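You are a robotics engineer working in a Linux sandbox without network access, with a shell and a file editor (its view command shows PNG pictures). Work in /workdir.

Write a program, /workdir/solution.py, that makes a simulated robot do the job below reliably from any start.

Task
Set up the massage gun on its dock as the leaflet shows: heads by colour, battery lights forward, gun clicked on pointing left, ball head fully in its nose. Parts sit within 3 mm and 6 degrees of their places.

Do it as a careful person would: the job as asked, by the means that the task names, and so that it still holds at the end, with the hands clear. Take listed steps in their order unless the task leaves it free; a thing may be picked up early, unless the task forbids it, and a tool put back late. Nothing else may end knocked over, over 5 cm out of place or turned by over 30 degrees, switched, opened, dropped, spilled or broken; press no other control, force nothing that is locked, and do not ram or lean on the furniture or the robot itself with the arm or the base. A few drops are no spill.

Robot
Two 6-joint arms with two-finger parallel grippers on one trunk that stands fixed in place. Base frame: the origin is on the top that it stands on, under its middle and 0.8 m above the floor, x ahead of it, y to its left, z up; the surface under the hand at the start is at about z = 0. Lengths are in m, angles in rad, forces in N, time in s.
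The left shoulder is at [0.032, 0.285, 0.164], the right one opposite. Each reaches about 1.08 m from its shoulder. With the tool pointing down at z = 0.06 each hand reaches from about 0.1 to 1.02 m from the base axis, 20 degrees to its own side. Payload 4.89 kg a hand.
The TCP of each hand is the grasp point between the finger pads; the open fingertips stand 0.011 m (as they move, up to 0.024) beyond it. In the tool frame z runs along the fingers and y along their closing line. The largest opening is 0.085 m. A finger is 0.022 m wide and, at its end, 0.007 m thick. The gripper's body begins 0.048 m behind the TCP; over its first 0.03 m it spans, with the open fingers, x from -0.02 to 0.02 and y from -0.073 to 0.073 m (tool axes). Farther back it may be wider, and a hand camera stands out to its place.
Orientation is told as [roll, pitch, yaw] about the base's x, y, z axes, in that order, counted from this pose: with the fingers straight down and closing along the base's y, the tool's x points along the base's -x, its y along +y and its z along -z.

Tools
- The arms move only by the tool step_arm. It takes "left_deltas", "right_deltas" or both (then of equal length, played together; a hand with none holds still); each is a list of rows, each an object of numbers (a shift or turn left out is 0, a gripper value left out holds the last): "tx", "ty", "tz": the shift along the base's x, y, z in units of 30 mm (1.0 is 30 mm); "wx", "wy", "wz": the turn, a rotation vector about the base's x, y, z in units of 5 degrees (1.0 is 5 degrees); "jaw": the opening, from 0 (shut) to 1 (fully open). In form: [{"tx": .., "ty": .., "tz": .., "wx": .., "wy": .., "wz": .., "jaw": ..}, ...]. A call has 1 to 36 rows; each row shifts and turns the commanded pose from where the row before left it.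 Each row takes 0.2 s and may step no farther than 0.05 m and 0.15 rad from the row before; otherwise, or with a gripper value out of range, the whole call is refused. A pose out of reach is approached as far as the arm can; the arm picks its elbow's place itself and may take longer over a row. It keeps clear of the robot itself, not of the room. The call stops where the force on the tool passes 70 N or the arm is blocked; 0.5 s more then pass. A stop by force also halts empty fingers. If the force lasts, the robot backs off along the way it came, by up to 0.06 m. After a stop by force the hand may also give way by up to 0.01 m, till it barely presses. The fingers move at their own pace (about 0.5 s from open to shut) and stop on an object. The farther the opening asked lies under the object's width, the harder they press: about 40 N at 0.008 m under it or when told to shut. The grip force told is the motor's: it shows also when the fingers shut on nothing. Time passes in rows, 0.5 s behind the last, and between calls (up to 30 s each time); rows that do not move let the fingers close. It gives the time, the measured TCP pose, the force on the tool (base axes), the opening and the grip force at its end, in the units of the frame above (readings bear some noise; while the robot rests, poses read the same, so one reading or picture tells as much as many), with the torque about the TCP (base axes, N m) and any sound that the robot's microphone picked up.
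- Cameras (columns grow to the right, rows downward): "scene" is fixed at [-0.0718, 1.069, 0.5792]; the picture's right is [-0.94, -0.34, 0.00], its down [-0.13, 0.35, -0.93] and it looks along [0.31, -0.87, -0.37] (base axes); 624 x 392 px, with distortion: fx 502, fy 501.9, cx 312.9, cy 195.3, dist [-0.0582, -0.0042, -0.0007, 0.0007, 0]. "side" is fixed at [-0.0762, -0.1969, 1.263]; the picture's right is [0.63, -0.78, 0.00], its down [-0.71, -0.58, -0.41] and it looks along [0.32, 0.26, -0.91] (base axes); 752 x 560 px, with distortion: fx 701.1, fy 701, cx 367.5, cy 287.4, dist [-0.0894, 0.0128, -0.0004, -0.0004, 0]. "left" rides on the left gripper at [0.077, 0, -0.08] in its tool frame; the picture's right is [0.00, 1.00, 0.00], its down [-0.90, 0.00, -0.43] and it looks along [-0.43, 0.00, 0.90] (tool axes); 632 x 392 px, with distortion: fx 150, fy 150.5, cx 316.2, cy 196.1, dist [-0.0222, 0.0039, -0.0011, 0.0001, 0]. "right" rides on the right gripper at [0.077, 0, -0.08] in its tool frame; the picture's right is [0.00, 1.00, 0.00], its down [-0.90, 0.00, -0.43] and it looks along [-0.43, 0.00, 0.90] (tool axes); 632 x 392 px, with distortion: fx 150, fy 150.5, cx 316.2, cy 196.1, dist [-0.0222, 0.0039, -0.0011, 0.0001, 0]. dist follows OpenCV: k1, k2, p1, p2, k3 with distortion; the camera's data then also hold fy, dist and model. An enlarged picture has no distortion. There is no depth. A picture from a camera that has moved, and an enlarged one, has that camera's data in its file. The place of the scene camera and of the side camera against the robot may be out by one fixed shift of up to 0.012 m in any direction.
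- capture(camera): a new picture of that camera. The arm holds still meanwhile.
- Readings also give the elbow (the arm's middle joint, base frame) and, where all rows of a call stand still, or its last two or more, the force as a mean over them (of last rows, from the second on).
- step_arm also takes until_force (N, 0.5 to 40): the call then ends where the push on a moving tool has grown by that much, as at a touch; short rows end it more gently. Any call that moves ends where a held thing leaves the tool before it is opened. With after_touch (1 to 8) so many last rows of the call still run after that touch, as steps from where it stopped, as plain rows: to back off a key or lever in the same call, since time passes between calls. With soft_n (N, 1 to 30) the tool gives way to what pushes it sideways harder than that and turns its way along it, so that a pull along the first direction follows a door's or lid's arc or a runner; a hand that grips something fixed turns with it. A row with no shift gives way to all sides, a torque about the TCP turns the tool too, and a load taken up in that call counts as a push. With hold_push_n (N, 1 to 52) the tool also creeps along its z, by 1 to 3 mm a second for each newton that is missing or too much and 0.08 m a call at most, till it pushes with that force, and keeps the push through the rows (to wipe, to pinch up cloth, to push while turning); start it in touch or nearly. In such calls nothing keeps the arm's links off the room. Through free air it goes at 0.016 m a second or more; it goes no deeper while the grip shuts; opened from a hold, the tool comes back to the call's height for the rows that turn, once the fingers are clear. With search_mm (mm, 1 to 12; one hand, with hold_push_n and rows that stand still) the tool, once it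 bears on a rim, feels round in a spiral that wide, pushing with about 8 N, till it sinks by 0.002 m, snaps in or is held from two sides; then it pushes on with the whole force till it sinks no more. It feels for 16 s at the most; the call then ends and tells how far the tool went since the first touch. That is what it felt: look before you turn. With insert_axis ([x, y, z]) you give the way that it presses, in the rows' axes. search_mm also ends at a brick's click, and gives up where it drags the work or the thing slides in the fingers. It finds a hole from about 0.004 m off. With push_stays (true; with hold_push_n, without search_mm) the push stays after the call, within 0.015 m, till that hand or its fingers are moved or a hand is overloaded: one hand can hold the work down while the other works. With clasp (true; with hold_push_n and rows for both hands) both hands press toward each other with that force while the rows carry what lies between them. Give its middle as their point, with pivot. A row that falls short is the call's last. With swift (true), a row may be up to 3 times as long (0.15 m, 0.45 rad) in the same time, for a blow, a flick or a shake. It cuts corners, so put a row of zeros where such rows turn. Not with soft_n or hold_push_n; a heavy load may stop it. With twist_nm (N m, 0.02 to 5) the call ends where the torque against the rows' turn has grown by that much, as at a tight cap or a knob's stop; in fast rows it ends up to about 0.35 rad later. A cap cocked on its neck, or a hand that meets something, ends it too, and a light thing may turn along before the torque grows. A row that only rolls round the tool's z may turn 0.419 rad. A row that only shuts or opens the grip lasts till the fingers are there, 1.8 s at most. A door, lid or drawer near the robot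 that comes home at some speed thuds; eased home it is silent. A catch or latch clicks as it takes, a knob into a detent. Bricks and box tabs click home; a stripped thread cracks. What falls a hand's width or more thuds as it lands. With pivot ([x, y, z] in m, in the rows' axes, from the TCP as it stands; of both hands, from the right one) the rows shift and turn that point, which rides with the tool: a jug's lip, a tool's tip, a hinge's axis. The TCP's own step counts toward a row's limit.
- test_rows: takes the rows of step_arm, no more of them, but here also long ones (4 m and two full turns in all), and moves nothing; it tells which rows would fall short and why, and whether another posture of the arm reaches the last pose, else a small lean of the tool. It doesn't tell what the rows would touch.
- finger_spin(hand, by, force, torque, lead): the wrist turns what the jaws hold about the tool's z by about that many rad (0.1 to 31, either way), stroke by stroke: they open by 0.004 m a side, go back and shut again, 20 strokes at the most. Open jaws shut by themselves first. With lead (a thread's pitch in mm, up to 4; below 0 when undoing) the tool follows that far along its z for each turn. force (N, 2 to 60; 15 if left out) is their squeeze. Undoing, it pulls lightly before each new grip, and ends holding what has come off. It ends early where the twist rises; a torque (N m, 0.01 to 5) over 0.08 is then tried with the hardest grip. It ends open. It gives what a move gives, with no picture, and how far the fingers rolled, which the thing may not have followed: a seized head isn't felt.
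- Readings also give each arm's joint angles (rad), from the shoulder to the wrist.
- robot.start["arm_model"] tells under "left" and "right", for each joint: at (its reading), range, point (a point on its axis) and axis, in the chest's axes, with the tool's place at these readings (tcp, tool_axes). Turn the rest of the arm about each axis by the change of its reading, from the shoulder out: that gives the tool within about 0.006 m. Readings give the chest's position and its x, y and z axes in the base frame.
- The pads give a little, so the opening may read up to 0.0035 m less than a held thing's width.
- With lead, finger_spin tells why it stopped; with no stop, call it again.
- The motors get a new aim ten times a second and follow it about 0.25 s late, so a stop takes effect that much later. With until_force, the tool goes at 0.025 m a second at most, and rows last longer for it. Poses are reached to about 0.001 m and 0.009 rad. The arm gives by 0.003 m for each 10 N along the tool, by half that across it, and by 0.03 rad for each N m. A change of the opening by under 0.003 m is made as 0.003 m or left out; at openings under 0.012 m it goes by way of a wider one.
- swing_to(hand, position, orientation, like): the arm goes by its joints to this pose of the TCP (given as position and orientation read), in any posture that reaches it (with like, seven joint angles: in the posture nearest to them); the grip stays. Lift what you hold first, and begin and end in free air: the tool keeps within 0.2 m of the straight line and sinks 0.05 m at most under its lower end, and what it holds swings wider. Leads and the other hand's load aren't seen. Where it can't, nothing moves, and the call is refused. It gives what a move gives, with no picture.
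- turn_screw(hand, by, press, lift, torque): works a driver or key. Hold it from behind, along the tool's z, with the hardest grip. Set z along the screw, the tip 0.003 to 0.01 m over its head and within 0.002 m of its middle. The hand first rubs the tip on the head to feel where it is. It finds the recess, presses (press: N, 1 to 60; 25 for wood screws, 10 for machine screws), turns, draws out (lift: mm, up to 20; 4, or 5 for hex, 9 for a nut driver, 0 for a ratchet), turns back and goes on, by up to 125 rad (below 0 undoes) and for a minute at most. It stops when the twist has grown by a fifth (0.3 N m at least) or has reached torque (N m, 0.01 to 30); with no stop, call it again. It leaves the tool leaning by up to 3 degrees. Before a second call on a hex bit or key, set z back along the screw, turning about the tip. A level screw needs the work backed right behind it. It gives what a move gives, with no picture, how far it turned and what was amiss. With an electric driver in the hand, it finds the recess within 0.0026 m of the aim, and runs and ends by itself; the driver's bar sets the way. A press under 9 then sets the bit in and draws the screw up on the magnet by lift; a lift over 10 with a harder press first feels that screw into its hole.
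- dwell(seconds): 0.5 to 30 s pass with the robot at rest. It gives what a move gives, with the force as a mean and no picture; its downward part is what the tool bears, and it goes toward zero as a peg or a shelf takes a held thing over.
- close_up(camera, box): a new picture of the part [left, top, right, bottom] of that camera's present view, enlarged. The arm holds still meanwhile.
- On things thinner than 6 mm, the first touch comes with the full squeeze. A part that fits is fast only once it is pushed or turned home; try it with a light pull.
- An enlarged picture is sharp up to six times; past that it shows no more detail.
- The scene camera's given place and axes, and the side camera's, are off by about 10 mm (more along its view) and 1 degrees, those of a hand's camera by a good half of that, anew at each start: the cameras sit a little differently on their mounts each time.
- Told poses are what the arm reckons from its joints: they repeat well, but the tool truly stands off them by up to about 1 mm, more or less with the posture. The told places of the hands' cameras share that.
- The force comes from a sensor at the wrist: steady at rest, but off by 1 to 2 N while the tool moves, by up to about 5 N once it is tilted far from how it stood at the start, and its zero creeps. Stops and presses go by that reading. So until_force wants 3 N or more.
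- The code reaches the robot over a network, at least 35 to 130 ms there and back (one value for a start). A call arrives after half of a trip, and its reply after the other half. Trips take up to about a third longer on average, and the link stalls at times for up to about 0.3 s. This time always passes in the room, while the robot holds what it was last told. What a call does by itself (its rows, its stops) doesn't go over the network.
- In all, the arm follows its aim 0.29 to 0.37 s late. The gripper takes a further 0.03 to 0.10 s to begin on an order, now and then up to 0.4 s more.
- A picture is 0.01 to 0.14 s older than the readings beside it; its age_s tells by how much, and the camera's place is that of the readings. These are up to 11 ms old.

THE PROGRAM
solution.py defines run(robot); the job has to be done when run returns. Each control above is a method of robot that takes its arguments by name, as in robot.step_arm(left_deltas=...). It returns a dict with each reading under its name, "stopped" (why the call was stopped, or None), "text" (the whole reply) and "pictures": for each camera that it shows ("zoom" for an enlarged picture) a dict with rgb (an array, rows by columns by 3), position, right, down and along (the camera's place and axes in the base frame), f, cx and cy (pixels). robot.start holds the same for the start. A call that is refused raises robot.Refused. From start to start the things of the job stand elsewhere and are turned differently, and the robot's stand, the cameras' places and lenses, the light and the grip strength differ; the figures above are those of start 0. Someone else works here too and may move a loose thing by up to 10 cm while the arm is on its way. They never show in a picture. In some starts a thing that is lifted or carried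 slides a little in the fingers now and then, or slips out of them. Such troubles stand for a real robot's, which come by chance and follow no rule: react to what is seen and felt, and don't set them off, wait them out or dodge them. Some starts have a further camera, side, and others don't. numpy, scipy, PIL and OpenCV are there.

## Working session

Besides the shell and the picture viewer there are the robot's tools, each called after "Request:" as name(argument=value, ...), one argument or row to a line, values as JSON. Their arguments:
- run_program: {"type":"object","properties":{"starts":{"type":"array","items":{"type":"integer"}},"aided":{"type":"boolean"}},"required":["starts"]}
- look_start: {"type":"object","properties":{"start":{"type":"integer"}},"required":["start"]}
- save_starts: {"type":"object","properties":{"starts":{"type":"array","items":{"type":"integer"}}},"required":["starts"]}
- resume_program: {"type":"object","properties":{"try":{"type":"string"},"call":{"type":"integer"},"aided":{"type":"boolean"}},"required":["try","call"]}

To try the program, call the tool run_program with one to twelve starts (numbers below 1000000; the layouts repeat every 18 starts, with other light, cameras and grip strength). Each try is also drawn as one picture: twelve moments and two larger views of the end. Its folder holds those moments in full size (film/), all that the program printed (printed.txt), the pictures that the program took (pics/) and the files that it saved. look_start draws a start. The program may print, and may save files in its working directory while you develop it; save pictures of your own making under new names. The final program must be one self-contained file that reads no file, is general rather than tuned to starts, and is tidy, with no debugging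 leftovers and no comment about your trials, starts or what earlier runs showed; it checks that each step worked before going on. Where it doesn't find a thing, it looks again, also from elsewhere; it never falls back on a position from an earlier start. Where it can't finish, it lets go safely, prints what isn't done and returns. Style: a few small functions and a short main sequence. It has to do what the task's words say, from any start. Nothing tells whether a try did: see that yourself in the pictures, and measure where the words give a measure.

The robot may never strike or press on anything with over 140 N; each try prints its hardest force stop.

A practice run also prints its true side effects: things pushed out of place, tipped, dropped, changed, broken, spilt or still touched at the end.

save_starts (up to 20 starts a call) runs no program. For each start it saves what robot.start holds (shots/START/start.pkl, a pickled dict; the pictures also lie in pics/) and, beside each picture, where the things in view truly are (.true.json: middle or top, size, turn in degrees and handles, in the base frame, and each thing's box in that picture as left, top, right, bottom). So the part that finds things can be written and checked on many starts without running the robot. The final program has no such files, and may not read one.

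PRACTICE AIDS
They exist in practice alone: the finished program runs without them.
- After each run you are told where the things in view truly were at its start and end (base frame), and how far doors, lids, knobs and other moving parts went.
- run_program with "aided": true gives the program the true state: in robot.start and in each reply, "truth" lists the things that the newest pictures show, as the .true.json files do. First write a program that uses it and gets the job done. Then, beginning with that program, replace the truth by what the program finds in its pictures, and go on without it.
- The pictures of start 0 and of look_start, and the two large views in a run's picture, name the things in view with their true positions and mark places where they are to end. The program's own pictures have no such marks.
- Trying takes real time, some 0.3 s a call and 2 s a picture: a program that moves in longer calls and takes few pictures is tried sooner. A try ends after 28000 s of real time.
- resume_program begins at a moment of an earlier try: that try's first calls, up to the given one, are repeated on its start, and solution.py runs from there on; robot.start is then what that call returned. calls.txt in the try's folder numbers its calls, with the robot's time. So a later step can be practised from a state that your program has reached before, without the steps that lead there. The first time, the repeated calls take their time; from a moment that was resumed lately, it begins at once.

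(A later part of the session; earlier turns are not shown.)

Request:
run_program(
  starts=[468,469,470,471,472,473,474,475,476,477,478,479],
)

```text
start 468: the program ran to its end; ended at 599 s after 270 calls; force stops 0; side effects: none; picture: runs/034_start468/film.png
truly, at the start (base frame, m): flat massage head middle [0.395, 0.022, 0.037], turned -90.0 degrees; bullet massage head middle [0.395, 0.188, 0.047], turned -90.0 degrees; fork massage head middle [0.395, -0.088, 0.047], turned -90.0 degrees; wedge massage head middle [0.395, 0.132, 0.046], turned -90.0 degrees; cushion massage head middle [0.395, -0.033, 0.041], turned -90.0 degrees; spiked massage head middle [0.395, 0.077, 0.041], turned -90.0 degrees; battery pack middle [0.34, 0.255, 0.059], turned 38.0 degrees; ball massage head middle [0.25, 0.281, 0.029], turned -90.0 degrees; massage gun middle [0.278, -0.182, 0.053], turned 0.0 degrees; foam roller middle [0.58, -0.36, 0.165], turned 0.0 degrees; mat spray trigger middle [0.41, -0.319, 0.18], turned to -0.0 degrees (shut 0.0, open 20.0); mat spray middle [0.44, -0.315, 0.112], turned 8.0 degrees; massage gun leaflet middle [0.568, 0.05, 0.133], turned -90.0 degrees; yoga block middle [0.572, 0.488, 0.038], turned 84.0 degrees; massage ball middle [0.532, -0.508, 0.038], turned 0.0 degrees; sponge middle [0.325, -0.325, 0.016]
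truly, at the end (base frame, m): flat massage head middle [0.294, 0.062, 0.049], turned -96.0 degrees; bullet massage head middle [0.294, 0.005, 0.059], turned -121.0 degrees; fork massage head middle [0.294, -0.052, 0.059], turned -90.0 degrees; wedge massage head middle [0.236, 0.062, 0.058], turned -90.0 degrees; cushion massage head middle [0.236, 0.004, 0.053], turned -76.0 degrees; spiked massage head middle [0.236, -0.052, 0.053], turned -89.0 degrees; battery pack middle [0.265, 0.138, 0.065], turned -90.0 degrees; ball massage head middle [0.265, 0.229, 0.159], turned 120.0 degrees; massage gun middle [0.265, 0.15, 0.141], turned -90.0 degrees; foam roller middle [0.58, -0.36, 0.165], turned 0.0 degrees; massage ball middle [0.532, -0.572, 0.038], turned 0.0 degrees; mat spray trigger middle [0.41, -0.319, 0.18], turned to -0.0 degrees (shut 0.0, open 20.0); massage ball middle [0.532, -0.508, 0.038], turned 0.0 degrees; massage ball middle [0.587, -0.54, 0.038], turned 0.0 degrees; ball bowl middle [0.55, -0.54, 0.028], turned 0.0 degrees; yoga block middle [0.572, 0.488, 0.038], turned 84.0 degrees
truly, parts that move: mat spray trigger turns from 0 (shut) to 20 (open) degrees: -0 at the start, -0 to -0 on the way, -0 at the end; add key slides from 0 (shut) to 2 (open) mm: -0 at the start, -0 to -0 on the way, -0 at the end; start key slides from 0 (shut) to 2 (open) mm: -0 at the start, -0 to -0 on the way, -0 at the end; clear key slides from 0 (shut) to 2 (open) mm: -0 at the start, -0 to -0 on the way, -0 at the end
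The massage gun is set up.

start 469: the program ran to its end; ended at 915 s after 465 calls; force stops 0; side effects: none; picture: runs/034_start469/film.png
truly, at the start (base frame, m): flat massage head middle [0.395, 0.022, 0.037], turned -90.0 degrees; bullet massage head middle [0.432, 0.209, 0.043], turned -46.0 degrees; fork massage head middle [0.427, -0.118, 0.043], turned 75.0 degrees; wedge massage head middle [0.43, 0.134, 0.042], turned 117.0 degrees; cushion massage head middle [0.395, -0.033, 0.041], turned -90.0 degrees; spiked massage head middle [0.395, 0.077, 0.041], turned -90.0 degrees; battery pack middle [0.362, 0.258, 0.059], turned 59.0 degrees; ball massage head middle [0.25, 0.281, 0.029], turned -90.0 degrees; massage gun middle [0.278, -0.182, 0.053], turned 0.0 degrees; mat spray trigger middle [0.41, -0.319, 0.18], turned to -0.0 degrees (shut 0.0, open 20.0); foam roller middle [0.58, -0.36, 0.165], turned 0.0 degrees; mat spray middle [0.44, -0.315, 0.112], turned 8.0 degrees; massage gun leaflet middle [0.568, 0.05, 0.133], turned -90.0 degrees; yoga block middle [0.572, 0.488, 0.038], turned 84.0 degrees; sponge middle [0.325, -0.325, 0.016]; add key middle [0.231, -0.305, 0.059], slid to -0.0 (shut 0.0, open 0.002)
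truly, at the end (base frame, m): flat massage head middle [0.294, 0.062, 0.049], turned -106.0 degrees; bullet massage head middle [0.294, 0.005, 0.059], turned -15.0 degrees; fork massage head middle [0.294, -0.052, 0.059], turned 90.0 degrees; wedge massage head middle [0.236, 0.062, 0.058], turned 90.0 degrees; cushion massage head middle [0.236, 0.005, 0.053], turned -72.0 degrees; spiked massage head middle [0.236, -0.052, 0.053], turned -88.0 degrees; battery pack middle [0.265, 0.138, 0.065], turned -90.0 degrees; ball massage head middle [0.265, 0.229, 0.159], turned 131.0 degrees; massage gun middle [0.265, 0.15, 0.141], turned -90.0 degrees; massage ball middle [0.532, -0.572, 0.038], turned 0.0 degrees; foam roller middle [0.58, -0.36, 0.165], turned 0.0 degrees; mat spray trigger middle [0.41, -0.319, 0.18], turned to -0.0 degrees (shut 0.0, open 20.0); folded tops board middle [0.446, 0.56, 0.795], turned -90.0 degrees; massage ball middle [0.532, -0.508, 0.038], turned 0.0 degrees; massage ball middle [0.587, -0.54, 0.038], turned 0.0 degrees; folded black t-shirt middle [0.449, 0.564, 0.809], turned -1.0 degrees
truly, parts that move: mat spray trigger turns from 0 (shut) to 20 (open) degrees: -0 at the start, -0 to -0 on the way, -0 at the end; add key slides from 0 (shut) to 2 (open) mm: -0 at the start, -0 to -0 on the way, -0 at the end; start key slides from 0 (shut) to 2 (open) mm: -0 at the start, -0 to -0 on the way, -0 at the end; middle bench drawer slides from 0 (shut) to 360 (open) mm: 0 at the start, 0 to 0 on the way, 0 at the end; clear key slides from 0 (shut) to 2 (open) mm: -0 at the start, -0 to -0 on the way, -0 at the end
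gun: the gun would not go in
The massage gun is set up.

start 470: the program ran to its end; ended at 669 s after 294 calls; force stops 0; side effects: none; picture: runs/034_start470/film.png
truly, at the start (base frame, m): flat massage head middle [0.433, -0.072, 0.033], turned -92.0 degrees; bullet massage head middle [0.431, 0.113, 0.043], turned 87.0 degrees; fork massage head middle [0.395, -0.188, 0.047], turned -90.0 degrees; wedge massage head middle [0.395, 0.032, 0.046], turned -90.0 degrees; cushion massage head middle [0.395, -0.133, 0.041], turned -90.0 degrees; spiked massage head middle [0.395, -0.023, 0.041], turned -90.0 degrees; battery pack middle [0.313, 0.245, 0.059], turned -107.0 degrees; ball massage head middle [0.25, 0.181, 0.029], turned -90.0 degrees; massage gun middle [0.319, -0.31, 0.032], turned 13.0 degrees; mat spray trigger middle [0.41, -0.419, 0.18], turned to -0.0 degrees (shut 0.0, open 20.0); foam roller middle [0.58, -0.46, 0.165], turned 0.0 degrees; mat spray middle [0.44, -0.415, 0.112], turned 8.0 degrees; sponge middle [0.325, -0.425, 0.016]; massage gun leaflet middle [0.568, -0.05, 0.133], turned -90.0 degrees; add key middle [0.231, -0.405, 0.059], slid to -0.0 (shut 0.0, open 0.002); start key middle [0.231, -0.445, 0.059], slid to -0.0 (shut 0.0, open 0.002)
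truly, at the end (base frame, m): flat massage head middle [0.294, -0.038, 0.049], turned -70.0 degrees; bullet massage head middle [0.294, -0.095, 0.059], turned 120.0 degrees; fork massage head middle [0.294, -0.152, 0.059], turned -90.0 degrees; wedge massage head middle [0.236, -0.038, 0.058], turned -90.0 degrees; cushion massage head middle [0.236, -0.095, 0.053], turned -74.0 degrees; spiked massage head middle [0.236, -0.152, 0.053], turned -90.0 degrees; battery pack middle [0.265, 0.038, 0.065], turned -90.0 degrees; ball massage head middle [0.266, 0.128, 0.16], turned 116.0 degrees; massage gun middle [0.265, 0.05, 0.141], turned -91.0 degrees; mat spray trigger middle [0.41, -0.419, 0.18], turned to -0.0 degrees (shut 0.0, open 20.0); foam roller middle [0.58, -0.46, 0.165], turned 0.0 degrees; massage ball middle [0.532, -0.608, 0.038], turned 0.0 degrees; massage ball middle [0.532, -0.672, 0.038], turned 0.0 degrees; mat spray middle [0.44, -0.415, 0.112], turned 8.0 degrees; massage ball middle [0.587, -0.64, 0.038], turned 0.0 degrees; ball bowl middle [0.55, -0.64, 0.028], turned 0.0 degrees
truly, parts that move: mat spray trigger turns from 0 (shut) to 20 (open) degrees: -0 at the start, -0 to -0 on the way, -0 at the end; add key slides from 0 (shut) to 2 (open) mm: -0 at the start, -0 to -0 on the way, -0 at the end; start key slides from 0 (shut) to 2 (open) mm: -0 at the start, -0 to -0 on the way, -0 at the end; clear key slides from 0 (shut) to 2 (open) mm: -0 at the start, -0 to -0 on the way, -0 at the end
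The massage gun is set up.

start 471: the program ran to its end; ended at 561 s after 258 calls; force stops 0; side effects: none; picture: runs/034_start471/film.png
truly, at the start (base frame, m): flat massage head middle [0.395, -0.128, 0.037], turned -90.0 degrees; bullet massage head middle [0.323, 0.067, 0.043], turned 108.0 degrees; fork massage head middle [0.395, -0.238, 0.047], turned -90.0 degrees; wedge massage head middle [0.437, 0.011, 0.042], turned 87.0 degrees; cushion massage head middle [0.395, -0.183, 0.041], turned -90.0 degrees; spiked massage head middle [0.44, -0.078, 0.037], turned -96.0 degrees; battery pack middle [0.395, 0.149, 0.059], turned -166.0 degrees; ball massage head middle [0.25, 0.131, 0.029], turned -90.0 degrees; massage gun middle [0.278, -0.332, 0.053], turned 0.0 degrees; foam roller middle [0.58, -0.51, 0.165], turned 0.0 degrees; mat spray trigger middle [0.41, -0.469, 0.18], turned to -0.0 degrees (shut 0.0, open 20.0); massage gun leaflet middle [0.568, -0.1, 0.133], turned -90.0 degrees; mat spray middle [0.44, -0.465, 0.112], turned 8.0 degrees; massage gun work board middle [0.32, -0.1, 0.016], turned -90.0 degrees; massage ball middle [0.532, -0.658, 0.038], turned 0.0 degrees; charging dock middle [0.265, -0.1, 0.026], turned -90.0 degrees
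truly, at the end (base frame, m): flat massage head middle [0.294, -0.088, 0.049], turned -107.0 degrees; bullet massage head middle [0.294, -0.145, 0.059], turned 108.0 degrees; fork massage head middle [0.294, -0.202, 0.059], turned -90.0 degrees; wedge massage head middle [0.236, -0.088, 0.058], turned 90.0 degrees; cushion massage head middle [0.236, -0.145, 0.053], turned -57.0 degrees; spiked massage head middle [0.236, -0.202, 0.053], turned -90.0 degrees; battery pack middle [0.265, -0.012, 0.065], turned -90.0 degrees; ball massage head middle [0.265, 0.079, 0.16], turned 98.0 degrees; massage gun middle [0.265, 0.0, 0.141], turned -90.0 degrees; mat spray trigger middle [0.41, -0.469, 0.18], turned to -0.0 degrees (shut 0.0, open 20.0); foam roller middle [0.58, -0.51, 0.165], turned 0.0 degrees; mat spray middle [0.44, -0.465, 0.112], turned 8.0 degrees; massage ball middle [0.532, -0.658, 0.038], turned 0.0 degrees; massage ball middle [0.532, -0.722, 0.038], turned 0.0 degrees; massage ball middle [0.587, -0.69, 0.038], turned 0.0 degrees; stretch strap middle [0.381, -0.649, 0.019], its own corners [[0.218, -0.615, 0.002], [0.411, -0.67, 0.001], [0.411, -0.67, 0.041], [0.218, -0.575, 0.002]], 21% lying open
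truly, parts that move: mat spray trigger turns from 0 (shut) to 20 (open) degrees: -0 at the start, -0 to -0 on the way, -0 at the end; add key slides from 0 (shut) to 2 (open) mm: -0 at the start, -0 to -0 on the way, -0 at the end; start key slides from 0 (shut) to 2 (open) mm: -0 at the start, -0 to -0 on the way, -0 at the end; clear key slides from 0 (shut) to 2 (open) mm: -0 at the start, -0 to -0 on the way, -0 at the end
The massage gun is set up.

start 472: the program ran to its end; ended at 570 s after 259 calls; force stops 0; side effects: none; picture: runs/034_start472/film.png
truly, at the start (base frame, m): flat massage head middle [0.395, -0.028, 0.037], turned -90.0 degrees; bullet massage head middle [0.395, 0.138, 0.047], turned -90.0 degrees; fork massage head middle [0.395, -0.138, 0.047], turned -90.0 degrees; wedge massage head middle [0.395, 0.082, 0.046], turned -90.0 degrees; cushion massage head middle [0.395, -0.083, 0.041], turned -90.0 degrees; spiked massage head middle [0.395, 0.027, 0.041], turned -90.0 degrees; battery pack middle [0.448, 0.267, 0.059], turned -1.0 degrees; ball massage head middle [0.25, 0.231, 0.029], turned -90.0 degrees; massage gun middle [0.278, -0.232, 0.053], turned 0.0 degrees; mat spray trigger middle [0.41, -0.369, 0.18], turned to -0.0 degrees (shut 0.0, open 20.0); foam roller middle [0.58, -0.41, 0.165], turned 0.0 degrees; mat spray middle [0.44, -0.365, 0.112], turned 8.0 degrees; sponge middle [0.325, -0.375, 0.016]; add key middle [0.231, -0.355, 0.059], slid to -0.0 (shut 0.0, open 0.002); start key middle [0.231, -0.395, 0.059], slid to -0.0 (shut 0.0, open 0.002); massage gun leaflet middle [0.568, 0.0, 0.133], turned -90.0 degrees
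truly, at the end (base frame, m): flat massage head middle [0.294, 0.012, 0.049], turned -90.0 degrees; bullet massage head middle [0.294, -0.045, 0.059], turned -92.0 degrees; fork massage head middle [0.294, -0.102, 0.059], turned -90.0 degrees; wedge massage head middle [0.236, 0.012, 0.058], turned -90.0 degrees; cushion massage head middle [0.236, -0.045, 0.053], turned -69.0 degrees; spiked massage head middle [0.237, -0.102, 0.053], turned -89.0 degrees; battery pack middle [0.265, 0.088, 0.065], turned -90.0 degrees; ball massage head middle [0.265, 0.179, 0.159], turned 154.0 degrees; massage gun middle [0.265, 0.1, 0.141], turned -90.0 degrees; foam roller middle [0.58, -0.41, 0.165], turned 0.0 degrees; mat spray trigger middle [0.41, -0.369, 0.18], turned to -0.0 degrees (shut 0.0, open 20.0); massage ball middle [0.532, -0.622, 0.038], turned 0.0 degrees; massage ball middle [0.532, -0.558, 0.038], turned 0.0 degrees; massage ball middle [0.587, -0.59, 0.038], turned 0.0 degrees; ball bowl middle [0.55, -0.59, 0.028], turned 0.0 degrees; stretch strap middle [0.381, -0.549, 0.019], its own corners [[0.218, -0.515, 0.002], [0.411, -0.57, 0.001], [0.411, -0.57, 0.041], [0.218, -0.475, 0.002]], 21% lying open
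truly, parts that move: mat spray trigger turns from 0 (shut) to 20 (open) degrees: -0 at the start, -0 to -0 on the way, -0 at the end; add key slides from 0 (shut) to 2 (open) mm: -0 at the start, -0 to -0 on the way, -0 at the end; start key slides from 0 (shut) to 2 (open) mm: -0 at the start, -0 to -0 on the way, -0 at the end; clear key slides from 0 (shut) to 2 (open) mm: -0 at the start, -0 to -0 on the way, -0 at the end
The massage gun is set up.

start 473: the program ran to its end; ended at 814 s after 364 calls; force stops 0; side effects: none; picture: runs/034_start473/film.png
truly, at the start (base frame, m): flat massage head middle [0.395, -0.128, 0.037], turned -90.0 degrees; bullet massage head middle [0.334, 0.089, 0.021], turned -117.0 degrees; fork massage head middle [0.395, -0.238, 0.047], turned -90.0 degrees; wedge massage head middle [0.431, 0.025, 0.042], turned -103.0 degrees; cushion massage head middle [0.395, -0.183, 0.041], turned -90.0 degrees; spiked massage head middle [0.395, -0.073, 0.041], turned -90.0 degrees; battery pack middle [0.331, 0.128, 0.059], turned 151.0 degrees; ball massage head middle [0.25, 0.131, 0.029], turned -90.0 degrees; massage gun middle [0.328, -0.36, 0.032], turned 13.0 degrees; mat spray trigger middle [0.41, -0.469, 0.18], turned to -0.0 degrees (shut 0.0, open 20.0); foam roller middle [0.58, -0.51, 0.165], turned 0.0 degrees; mat spray middle [0.44, -0.465, 0.112], turned 8.0 degrees; massage gun leaflet middle [0.567, -0.104, 0.133], turned -90.0 degrees; sponge middle [0.325, -0.475, 0.016]; massage ball middle [0.532, -0.658, 0.038], turned 0.0 degrees; add key middle [0.231, -0.455, 0.059], slid to -0.0 (shut 0.0, open 0.002)
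truly, at the end (base frame, m): flat massage head middle [0.294, -0.088, 0.049], turned -108.0 degrees; bullet massage head middle [0.294, -0.145, 0.059], turned 27.0 degrees; fork massage head middle [0.294, -0.202, 0.059], turned -90.0 degrees; wedge massage head middle [0.236, -0.088, 0.058], turned -90.0 degrees; cushion massage head middle [0.236, -0.145, 0.053], turned -55.0 degrees; spiked massage head middle [0.236, -0.202, 0.053], turned -90.0 degrees; battery pack middle [0.265, -0.012, 0.065], turned -90.0 degrees; ball massage head middle [0.265, 0.078, 0.16], turned 72.0 degrees; massage gun middle [0.265, 0.0, 0.141], turned -90.0 degrees; mat spray trigger middle [0.41, -0.469, 0.18], turned to -0.0 degrees (shut 0.0, open 20.0); foam roller middle [0.58, -0.51, 0.165], turned 0.0 degrees; mat spray middle [0.44, -0.465, 0.112], turned 8.0 degrees; massage ball middle [0.532, -0.658, 0.038], turned 0.0 degrees; massage ball middle [0.532, -0.722, 0.038], turned 0.0 degrees; massage ball middle [0.587, -0.69, 0.038], turned 0.0 degrees; stretch strap middle [0.381, -0.649, 0.019], its own corners [[0.218, -0.615, 0.002], [0.411, -0.67, 0.001], [0.411, -0.67, 0.041], [0.218, -0.575, 0.002]], 21% lying open
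truly, parts that move: mat spray trigger turns from 0 (shut) to 20 (open) degrees: -0 at the start, -0 to -0 on the way, -0 at the end; add key slides from 0 (shut) to 2 (open) mm: -0 at the start, -0 to -0 on the way, -0 at the end; start key slides from 0 (shut) to 2 (open) mm: -0 at the start, -0 to -0 on the way, -0 at the end; clear key slides from 0 (shut) to 2 (open) mm: -0 at the start, -0 to -0 on the way, -0 at the end
The massage gun is set up.

start 474: the program ran to its end; ended at 540 s after 253 calls; force stops 0; side effects: none; picture: runs/034_start474/film.png
truly, at the start (base frame, m): flat massage head middle [0.395, -0.178, 0.037], turned -90.0 degrees; bullet massage head middle [0.35, 0.056, 0.021], turned 45.0 degrees; fork massage head middle [0.328, -0.317, 0.043], turned 154.0 degrees; wedge massage head middle [0.442, -0.019, 0.042], turned 6.0 degrees; cushion massage head middle [0.361, -0.253, 0.037], turned -160.0 degrees; spiked massage head middle [0.395, -0.123, 0.041], turned -90.0 degrees; battery pack middle [0.452, 0.116, 0.059], turned -33.0 degrees; ball massage head middle [0.25, 0.081, 0.029], turned -90.0 degrees; massage gun middle [0.278, -0.382, 0.053], turned 0.0 degrees; mat spray trigger middle [0.41, -0.519, 0.18], turned to -0.0 degrees (shut 0.0, open 20.0); mat spray middle [0.44, -0.515, 0.112], turned 8.0 degrees; foam roller middle [0.58, -0.56, 0.165], turned 0.0 degrees; add key middle [0.231, -0.505, 0.059], slid to -0.0 (shut 0.0, open 0.002); sponge middle [0.325, -0.525, 0.016]; start key middle [0.231, -0.545, 0.059], slid to -0.0 (shut 0.0, open 0.002); massage gun leaflet middle [0.568, -0.15, 0.133], turned -90.0 degrees
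truly, at the end (base frame, m): flat massage head middle [0.294, -0.138, 0.049], turned -104.0 degrees; bullet massage head middle [0.294, -0.195, 0.059], turned 71.0 degrees; fork massage head middle [0.294, -0.252, 0.059], turned 90.0 degrees; wedge massage head middle [0.236, -0.138, 0.058], turned -89.0 degrees; cushion massage head middle [0.236, -0.195, 0.053], turned -125.0 degrees; spiked massage head middle [0.236, -0.252, 0.053], turned -90.0 degrees; battery pack middle [0.265, -0.062, 0.065], turned -90.0 degrees; ball massage head middle [0.266, 0.028, 0.159], turned 121.0 degrees; massage gun middle [0.265, -0.05, 0.141], turned -90.0 degrees; mat spray trigger middle [0.41, -0.519, 0.18], turned to -0.0 degrees (shut 0.0, open 20.0); foam roller middle [0.58, -0.56, 0.165], turned 0.0 degrees; mat spray middle [0.44, -0.515, 0.112], turned 8.0 degrees; massage ball middle [0.532, -0.708, 0.038], turned 0.0 degrees; stretch strap middle [0.381, -0.699, 0.019], its own corners [[0.218, -0.665, 0.002], [0.411, -0.72, 0.001], [0.411, -0.72, 0.041], [0.218, -0.625, 0.002]], 21% lying open; massage ball middle [0.532, -0.772, 0.038], turned 0.0 degrees; massage ball middle [0.587, -0.74, 0.038], turned 0.0 degrees
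truly, parts that move: mat spray trigger turns from 0 (shut) to 20 (open) degrees: -0 at the start, -0 to -0 on the way, -0 at the end; add key slides from 0 (shut) to 2 (open) mm: -0 at the start, -0 to -0 on the way, -0 at the end; start key slides from 0 (shut) to 2 (open) mm: -0 at the start, -0 to -0 on the way, -0 at the end; clear key slides from 0 (shut) to 2 (open) mm: -0 at the start, -0 to -0 on the way, -0 at the end
The massage gun is set up.

start 475: the program ran to its end; ended at 610 s after 287 calls; force stops 0; side effects: none; picture: runs/034_start475/film.png
truly, at the start (base frame, m): flat massage head middle [0.395, -0.078, 0.037], turned -90.0 degrees; bullet massage head middle [0.395, 0.088, 0.047], turned -90.0 degrees; fork massage head middle [0.395, -0.188, 0.047], turned -90.0 degrees; wedge massage head middle [0.395, 0.032, 0.046], turned -90.0 degrees; cushion massage head middle [0.395, -0.133, 0.041], turned -90.0 degrees; spiked massage head middle [0.395, -0.023, 0.041], turned -90.0 degrees; battery pack middle [0.303, 0.233, 0.059], turned -4.0 degrees; ball massage head middle [0.25, 0.181, 0.029], turned -90.0 degrees; massage gun middle [0.278, -0.282, 0.053], turned 0.0 degrees; mat spray trigger middle [0.41, -0.419, 0.18], turned to -0.0 degrees (shut 0.0, open 20.0); mat spray middle [0.44, -0.415, 0.112], turned 8.0 degrees; foam roller middle [0.58, -0.46, 0.165], turned 0.0 degrees; massage gun leaflet middle [0.568, -0.05, 0.133], turned -90.0 degrees; sponge middle [0.325, -0.425, 0.016]; add key middle [0.231, -0.405, 0.059], slid to -0.0 (shut 0.0, open 0.002); start key middle [0.231, -0.445, 0.059], slid to -0.0 (shut 0.0, open 0.002)
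truly, at the end (base frame, m): flat massage head middle [0.294, -0.038, 0.049], turned -97.0 degrees; bullet massage head middle [0.294, -0.095, 0.059], turned -94.0 degrees; fork massage head middle [0.294, -0.152, 0.059], turned -90.0 degrees; wedge massage head middle [0.236, -0.038, 0.058], turned -90.0 degrees; cushion massage head middle [0.237, -0.095, 0.053], turned -64.0 degrees; spiked massage head middle [0.236, -0.152, 0.053], turned -90.0 degrees; battery pack middle [0.265, 0.038, 0.065], turned -91.0 degrees; ball massage head middle [0.266, 0.129, 0.16], turned 109.0 degrees; massage gun middle [0.265, 0.05, 0.141], turned -91.0 degrees; mat spray trigger middle [0.41, -0.419, 0.18], turned to -0.0 degrees (shut 0.0, open 20.0); foam roller middle [0.58, -0.46, 0.165], turned 0.0 degrees; massage ball middle [0.532, -0.608, 0.038], turned 0.0 degrees; massage ball middle [0.532, -0.672, 0.038], turned 0.0 degrees; mat spray middle [0.44, -0.415, 0.112], turned 8.0 degrees; massage ball middle [0.587, -0.64, 0.038], turned 0.0 degrees; ball bowl middle [0.55, -0.64, 0.028], turned 0.0 degrees
truly, parts that move: mat spray trigger turns from 0 (shut) to 20 (open) degrees: -0 at the start, -0 to -0 on the way, -0 at the end; add key slides from 0 (shut) to 2 (open) mm: -0 at the start, -0 to -0 on the way, -0 at the end; start key slides from 0 (shut) to 2 (open) mm: -0 at the start, -0 to -0 on the way, -0 at the end; clear key slides from 0 (shut) to 2 (open) mm: -0 at the start, -0 to -0 on the way, -0 at the end
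The massage gun is set up.

start 476: the program ran to its end; ended at 636 s after 291 calls; force stops 0; side effects: none; picture: runs/034_start476/film.png
truly, at the start (base frame, m): flat massage head middle [0.395, -0.078, 0.037], turned -90.0 degrees; bullet massage head middle [0.362, 0.098, 0.043], turned -4.0 degrees; fork massage head middle [0.395, -0.188, 0.047], turned -90.0 degrees; wedge massage head middle [0.395, 0.032, 0.046], turned -90.0 degrees; cushion massage head middle [0.395, -0.133, 0.041], turned -90.0 degrees; spiked massage head middle [0.395, -0.023, 0.041], turned -90.0 degrees; battery pack middle [0.308, 0.221, 0.059], turned 57.0 degrees; ball massage head middle [0.25, 0.181, 0.029], turned -90.0 degrees; massage gun middle [0.337, -0.304, 0.032], turned 133.0 degrees; mat spray trigger middle [0.41, -0.419, 0.18], turned to -0.0 degrees (shut 0.0, open 20.0); mat spray middle [0.44, -0.415, 0.112], turned 8.0 degrees; foam roller middle [0.58, -0.46, 0.165], turned 0.0 degrees; massage gun leaflet middle [0.568, -0.05, 0.133], turned -90.0 degrees; sponge middle [0.325, -0.425, 0.016]; add key middle [0.231, -0.405, 0.059], slid to -0.0 (shut 0.0, open 0.002); start key middle [0.231, -0.445, 0.059], slid to -0.0 (shut 0.0, open 0.002)
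truly, at the end (base frame, m): flat massage head middle [0.294, -0.038, 0.049], turned -97.0 degrees; bullet massage head middle [0.294, -0.095, 0.059], turned -2.0 degrees; fork massage head middle [0.294, -0.152, 0.059], turned -90.0 degrees; wedge massage head middle [0.236, -0.038, 0.058], turned -90.0 degrees; cushion massage head middle [0.236, -0.095, 0.053], turned -71.0 degrees; spiked massage head middle [0.236, -0.152, 0.053], turned -88.0 degrees; battery pack middle [0.266, 0.038, 0.065], turned -91.0 degrees; ball massage head middle [0.266, 0.129, 0.16], turned 111.0 degrees; massage gun middle [0.266, 0.05, 0.141], turned -90.0 degrees; mat spray trigger middle [0.41, -0.419, 0.18], turned to -0.0 degrees (shut 0.0, open 20.0); foam roller middle [0.58, -0.46, 0.165], turned 0.0 degrees; massage ball middle [0.532, -0.608, 0.038], turned 0.0 degrees; massage ball middle [0.532, -0.672, 0.038], turned 0.0 degrees; mat spray middle [0.44, -0.415, 0.112], turned 8.0 degrees; massage ball middle [0.587, -0.64, 0.038], turned 0.0 degrees; ball bowl middle [0.55, -0.64, 0.028], turned 0.0 degrees
truly, parts that move: mat spray trigger turns from 0 (shut) to 20 (open) degrees: -0 at the start, -0 to -0 on the way, -0 at the end; add key slides from 0 (shut) to 2 (open) mm: -0 at the start, -0 to -0 on the way, -0 at the end; start key slides from 0 (shut) to 2 (open) mm: -0 at the start, -0 to -0 on the way, -0 at the end; middle bench drawer slides from 0 (shut) to 360 (open) mm: 0 at the start, 0 to 0 on the way, 0 at the end; clear key slides from 0 (shut) to 2 (open) mm: -0 at the start, -0 to -0 on the way, -0 at the end
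gun: the right hand was stopped: stopped in row 5 (right hand): the held thing left the tool; the commanded pose is now the measured one
The massage gun is set up.

start 477: the program ran to its end; ended at 710 s after 316 calls; force stops 0; side effects: none; picture: runs/034_start477/film.png
truly, at the start (base frame, m): flat massage head middle [0.395, -0.078, 0.037], turned -90.0 degrees; bullet massage head middle [0.352, 0.121, 0.043], turned -159.0 degrees; fork massage head middle [0.366, -0.19, 0.046], turned -90.0 degrees; wedge massage head middle [0.362, 0.065, 0.042], turned -5.0 degrees; cushion massage head middle [0.424, -0.145, 0.041], turned 8.0 degrees; spiked massage head middle [0.395, -0.023, 0.041], turned -90.0 degrees; battery pack middle [0.343, 0.275, 0.053], turned -100.0 degrees; ball massage head middle [0.25, 0.181, 0.029], turned -90.0 degrees; massage gun middle [0.352, -0.307, 0.032], turned -128.0 degrees; mat spray trigger middle [0.41, -0.419, 0.18], turned to -0.0 degrees (shut 0.0, open 20.0); foam roller middle [0.58, -0.46, 0.165], turned 0.0 degrees; mat spray middle [0.44, -0.415, 0.112], turned 8.0 degrees; massage gun leaflet middle [0.568, -0.05, 0.133], turned -90.0 degrees; sponge middle [0.325, -0.425, 0.016]; yoga block middle [0.572, 0.388, 0.038], turned 84.0 degrees; massage ball middle [0.532, -0.608, 0.038], turned 0.0 degrees
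truly, at the end (base frame, m): flat massage head middle [0.294, -0.038, 0.049], turned -100.0 degrees; bullet massage head middle [0.294, -0.095, 0.059], turned -84.0 degrees; fork massage head middle [0.294, -0.152, 0.059], turned -90.0 degrees; wedge massage head middle [0.236, -0.038, 0.058], turned 90.0 degrees; cushion massage head middle [0.236, -0.094, 0.053], turned -48.0 degrees; spiked massage head middle [0.236, -0.152, 0.053], turned -90.0 degrees; battery pack middle [0.265, 0.038, 0.065], turned -90.0 degrees; ball massage head middle [0.265, 0.128, 0.16], turned 112.0 degrees; massage gun middle [0.265, 0.05, 0.141], turned -90.0 degrees; mat spray trigger middle [0.41, -0.419, 0.18], turned to -0.0 degrees (shut 0.0, open 20.0); foam roller middle [0.58, -0.46, 0.165], turned 0.0 degrees; massage ball middle [0.532, -0.608, 0.038], turned 0.0 degrees; massage ball middle [0.532, -0.672, 0.038], turned 0.0 degrees; mat spray middle [0.44, -0.415, 0.112], turned 8.0 degrees; massage ball middle [0.587, -0.64, 0.038], turned 0.0 degrees; ball bowl middle [0.55, -0.64, 0.028], turned 0.0 degrees
truly, parts that move: mat spray trigger turns from 0 (shut) to 20 (open) degrees: -0 at the start, -0 to -0 on the way, -0 at the end; add key slides from 0 (shut) to 2 (open) mm: -0 at the start, -0 to -0 on the way, -0 at the end; start key slides from 0 (shut) to 2 (open) mm: -0 at the start, -0 to -0 on the way, -0 at the end; clear key slides from 0 (shut) to 2 (open) mm: -0 at the start, -0 to -0 on the way, -0 at the end
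The massage gun is set up.

start 478: the program ran to its end; ended at 582 s after 264 calls; force stops 0; side effects: none; picture: runs/034_start478/film.png
truly, at the start (base frame, m): flat massage head middle [0.395, 0.022, 0.037], turned -90.0 degrees; bullet massage head middle [0.433, 0.213, 0.043], turned 136.0 degrees; fork massage head middle [0.395, -0.088, 0.047], turned -90.0 degrees; wedge massage head middle [0.395, 0.132, 0.046], turned -90.0 degrees; cushion massage head middle [0.395, -0.033, 0.041], turned -90.0 degrees; spiked massage head middle [0.395, 0.077, 0.041], turned -90.0 degrees; battery pack middle [0.315, 0.243, 0.059], turned -32.0 degrees; ball massage head middle [0.25, 0.281, 0.029], turned -90.0 degrees; massage gun middle [0.278, -0.182, 0.053], turned 0.0 degrees; mat spray trigger middle [0.41, -0.319, 0.18], turned to -0.0 degrees (shut 0.0, open 20.0); foam roller middle [0.58, -0.36, 0.165], turned 0.0 degrees; mat spray middle [0.44, -0.315, 0.112], turned 8.0 degrees; massage gun leaflet middle [0.568, 0.05, 0.133], turned -90.0 degrees; yoga block middle [0.572, 0.488, 0.038], turned 84.0 degrees; sponge middle [0.325, -0.325, 0.016]; add key middle [0.231, -0.305, 0.059], slid to -0.0 (shut 0.0, open 0.002)
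truly, at the end (base frame, m): flat massage head middle [0.294, 0.062, 0.049], turned -91.0 degrees; bullet massage head middle [0.295, 0.005, 0.059], turned 164.0 degrees; fork massage head middle [0.294, -0.052, 0.059], turned -90.0 degrees; wedge massage head middle [0.236, 0.062, 0.058], turned -90.0 degrees; cushion massage head middle [0.236, 0.004, 0.053], turned -87.0 degrees; spiked massage head middle [0.237, -0.052, 0.053], turned -89.0 degrees; battery pack middle [0.265, 0.138, 0.065], turned -90.0 degrees; ball massage head middle [0.265, 0.229, 0.159], turned 114.0 degrees; massage gun middle [0.265, 0.15, 0.141], turned -90.0 degrees; foam roller middle [0.58, -0.36, 0.165], turned 0.0 degrees; massage ball middle [0.532, -0.572, 0.038], turned 0.0 degrees; mat spray trigger middle [0.41, -0.319, 0.18], turned to -0.0 degrees (shut 0.0, open 20.0); massage ball middle [0.532, -0.508, 0.038], turned 0.0 degrees; massage ball middle [0.587, -0.54, 0.038], turned 0.0 degrees; ball bowl middle [0.55, -0.54, 0.028], turned 0.0 degrees; yoga block middle [0.572, 0.488, 0.038], turned 84.0 degrees
truly, parts that move: mat spray trigger turns from 0 (shut) to 20 (open) degrees: -0 at the start, -0 to -0 on the way, -0 at the end; add key slides from 0 (shut) to 2 (open) mm: -0 at the start, -0 to -0 on the way, -0 at the end; start key slides from 0 (shut) to 2 (open) mm: -0 at the start, -0 to -0 on the way, -0 at the end; clear key slides from 0 (shut) to 2 (open) mm: -0 at the start, -0 to -0 on the way, -0 at the end
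The massage gun is set up.

start 479: the program ran to its end; ended at 636 s after 283 calls; force stops 0; side effects: none; picture: runs/034_start479/film.png
truly, at the start (base frame, m): flat massage head middle [0.395, -0.078, 0.037], turned -90.0 degrees; bullet massage head middle [0.424, 0.105, 0.047], turned -114.0 degrees; fork massage head middle [0.395, -0.188, 0.047], turned -90.0 degrees; wedge massage head middle [0.395, 0.032, 0.046], turned -90.0 degrees; cushion massage head middle [0.395, -0.133, 0.041], turned -90.0 degrees; spiked massage head middle [0.395, -0.023, 0.041], turned -90.0 degrees; battery pack middle [0.425, 0.198, 0.059], turned 114.0 degrees; ball massage head middle [0.25, 0.181, 0.029], turned -90.0 degrees; massage gun middle [0.251, -0.274, 0.032], turned 176.0 degrees; mat spray trigger middle [0.41, -0.419, 0.18], turned to -0.0 degrees (shut 0.0, open 20.0); foam roller middle [0.58, -0.46, 0.165], turned 0.0 degrees; mat spray middle [0.44, -0.415, 0.112], turned 8.0 degrees; massage gun leaflet middle [0.568, -0.05, 0.133], turned -90.0 degrees; sponge middle [0.325, -0.425, 0.016]; add key middle [0.231, -0.405, 0.059], slid to -0.0 (shut 0.0, open 0.002); start key middle [0.231, -0.445, 0.059], slid to -0.0 (shut 0.0, open 0.002)
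truly, at the end (base frame, m): flat massage head middle [0.294, -0.038, 0.049], turned -103.0 degrees; bullet massage head middle [0.294, -0.095, 0.059], turned -113.0 degrees; fork massage head middle [0.294, -0.152, 0.059], turned -90.0 degrees; wedge massage head middle [0.236, -0.038, 0.058], turned -90.0 degrees; cushion massage head middle [0.236, -0.095, 0.053], turned -72.0 degrees; spiked massage head middle [0.236, -0.152, 0.053], turned -90.0 degrees; battery pack middle [0.265, 0.038, 0.065], turned -90.0 degrees; ball massage head middle [0.265, 0.129, 0.16], turned 101.0 degrees; massage gun middle [0.265, 0.05, 0.141], turned -90.0 degrees; mat spray trigger middle [0.41, -0.419, 0.18], turned to -0.0 degrees (shut 0.0, open 20.0); foam roller middle [0.58, -0.46, 0.165], turned 0.0 degrees; massage ball middle [0.532, -0.608, 0.038], turned 0.0 degrees; massage ball middle [0.532, -0.672, 0.038], turned 0.0 degrees; mat spray middle [0.44, -0.415, 0.112], turned 8.0 degrees; massage ball middle [0.587, -0.64, 0.038], turned 0.0 degrees; ball bowl middle [0.55, -0.64, 0.028], turned 0.0 degrees
truly, parts that move: mat spray trigger turns from 0 (shut) to 20 (open) degrees: -0 at the start, -0 to -0 on the way, -0 at the end; add key slides from 0 (shut) to 2 (open) mm: -0 at the start, -0 to -0 on the way, -0 at the end; start key slides from 0 (shut) to 2 (open) mm: -0 at the start, -0 to -0 on the way, -0 at the end; clear key slides from 0 (shut) to 2 (open) mm: -0 at the start, -0 to -0 on the way, -0 at the end
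battery: the right hand was stopped: stopped in row 14 (right hand): the held thing left the tool; the commanded pose is now the measured one
The massage gun is set up.
```

View /workdir/runs/034_start469/film.png

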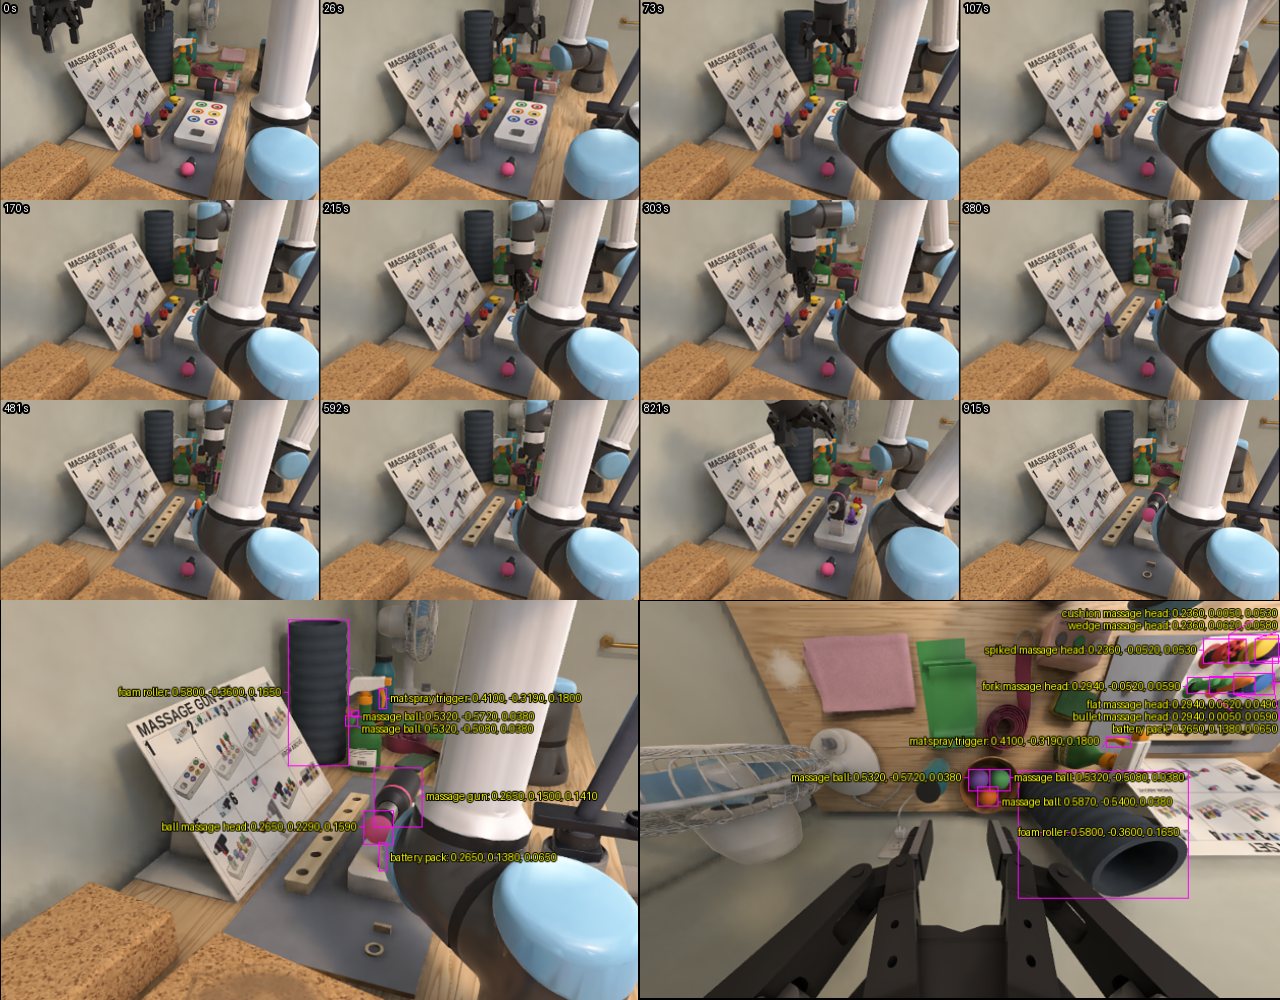

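```bash
cd /workdir; ls runs/034_start469 runs/034_start469/film; ls runs/034_start469/pics | wc -l; wc -l runs/034_start469/calls.txt; sed -n 1,8p runs/034_start469/calls.txt | cut -c1-250
```

```text
runs/034_start469:
calls.txt
film
film.png
pics
printed.txt
solution.py

runs/034_start469/film:
00_0s.png
01_26s.png
02_73s.png
03_107s.png
04_170s.png
05_215s.png
06_303s.png
07_380s.png
08_481s.png
09_592s.png
10_821s.png
11_915s.png
284
465 runs/034_start469/calls.txt
1 4.4 s step_arm
2 5.8 s step_arm
3 8.9 s step_arm
4 9.1 s close_up
5 15.2 s step_arm
6 15.3 s close_up
7 20.1 s step_arm
8 20.2 s close_up
```

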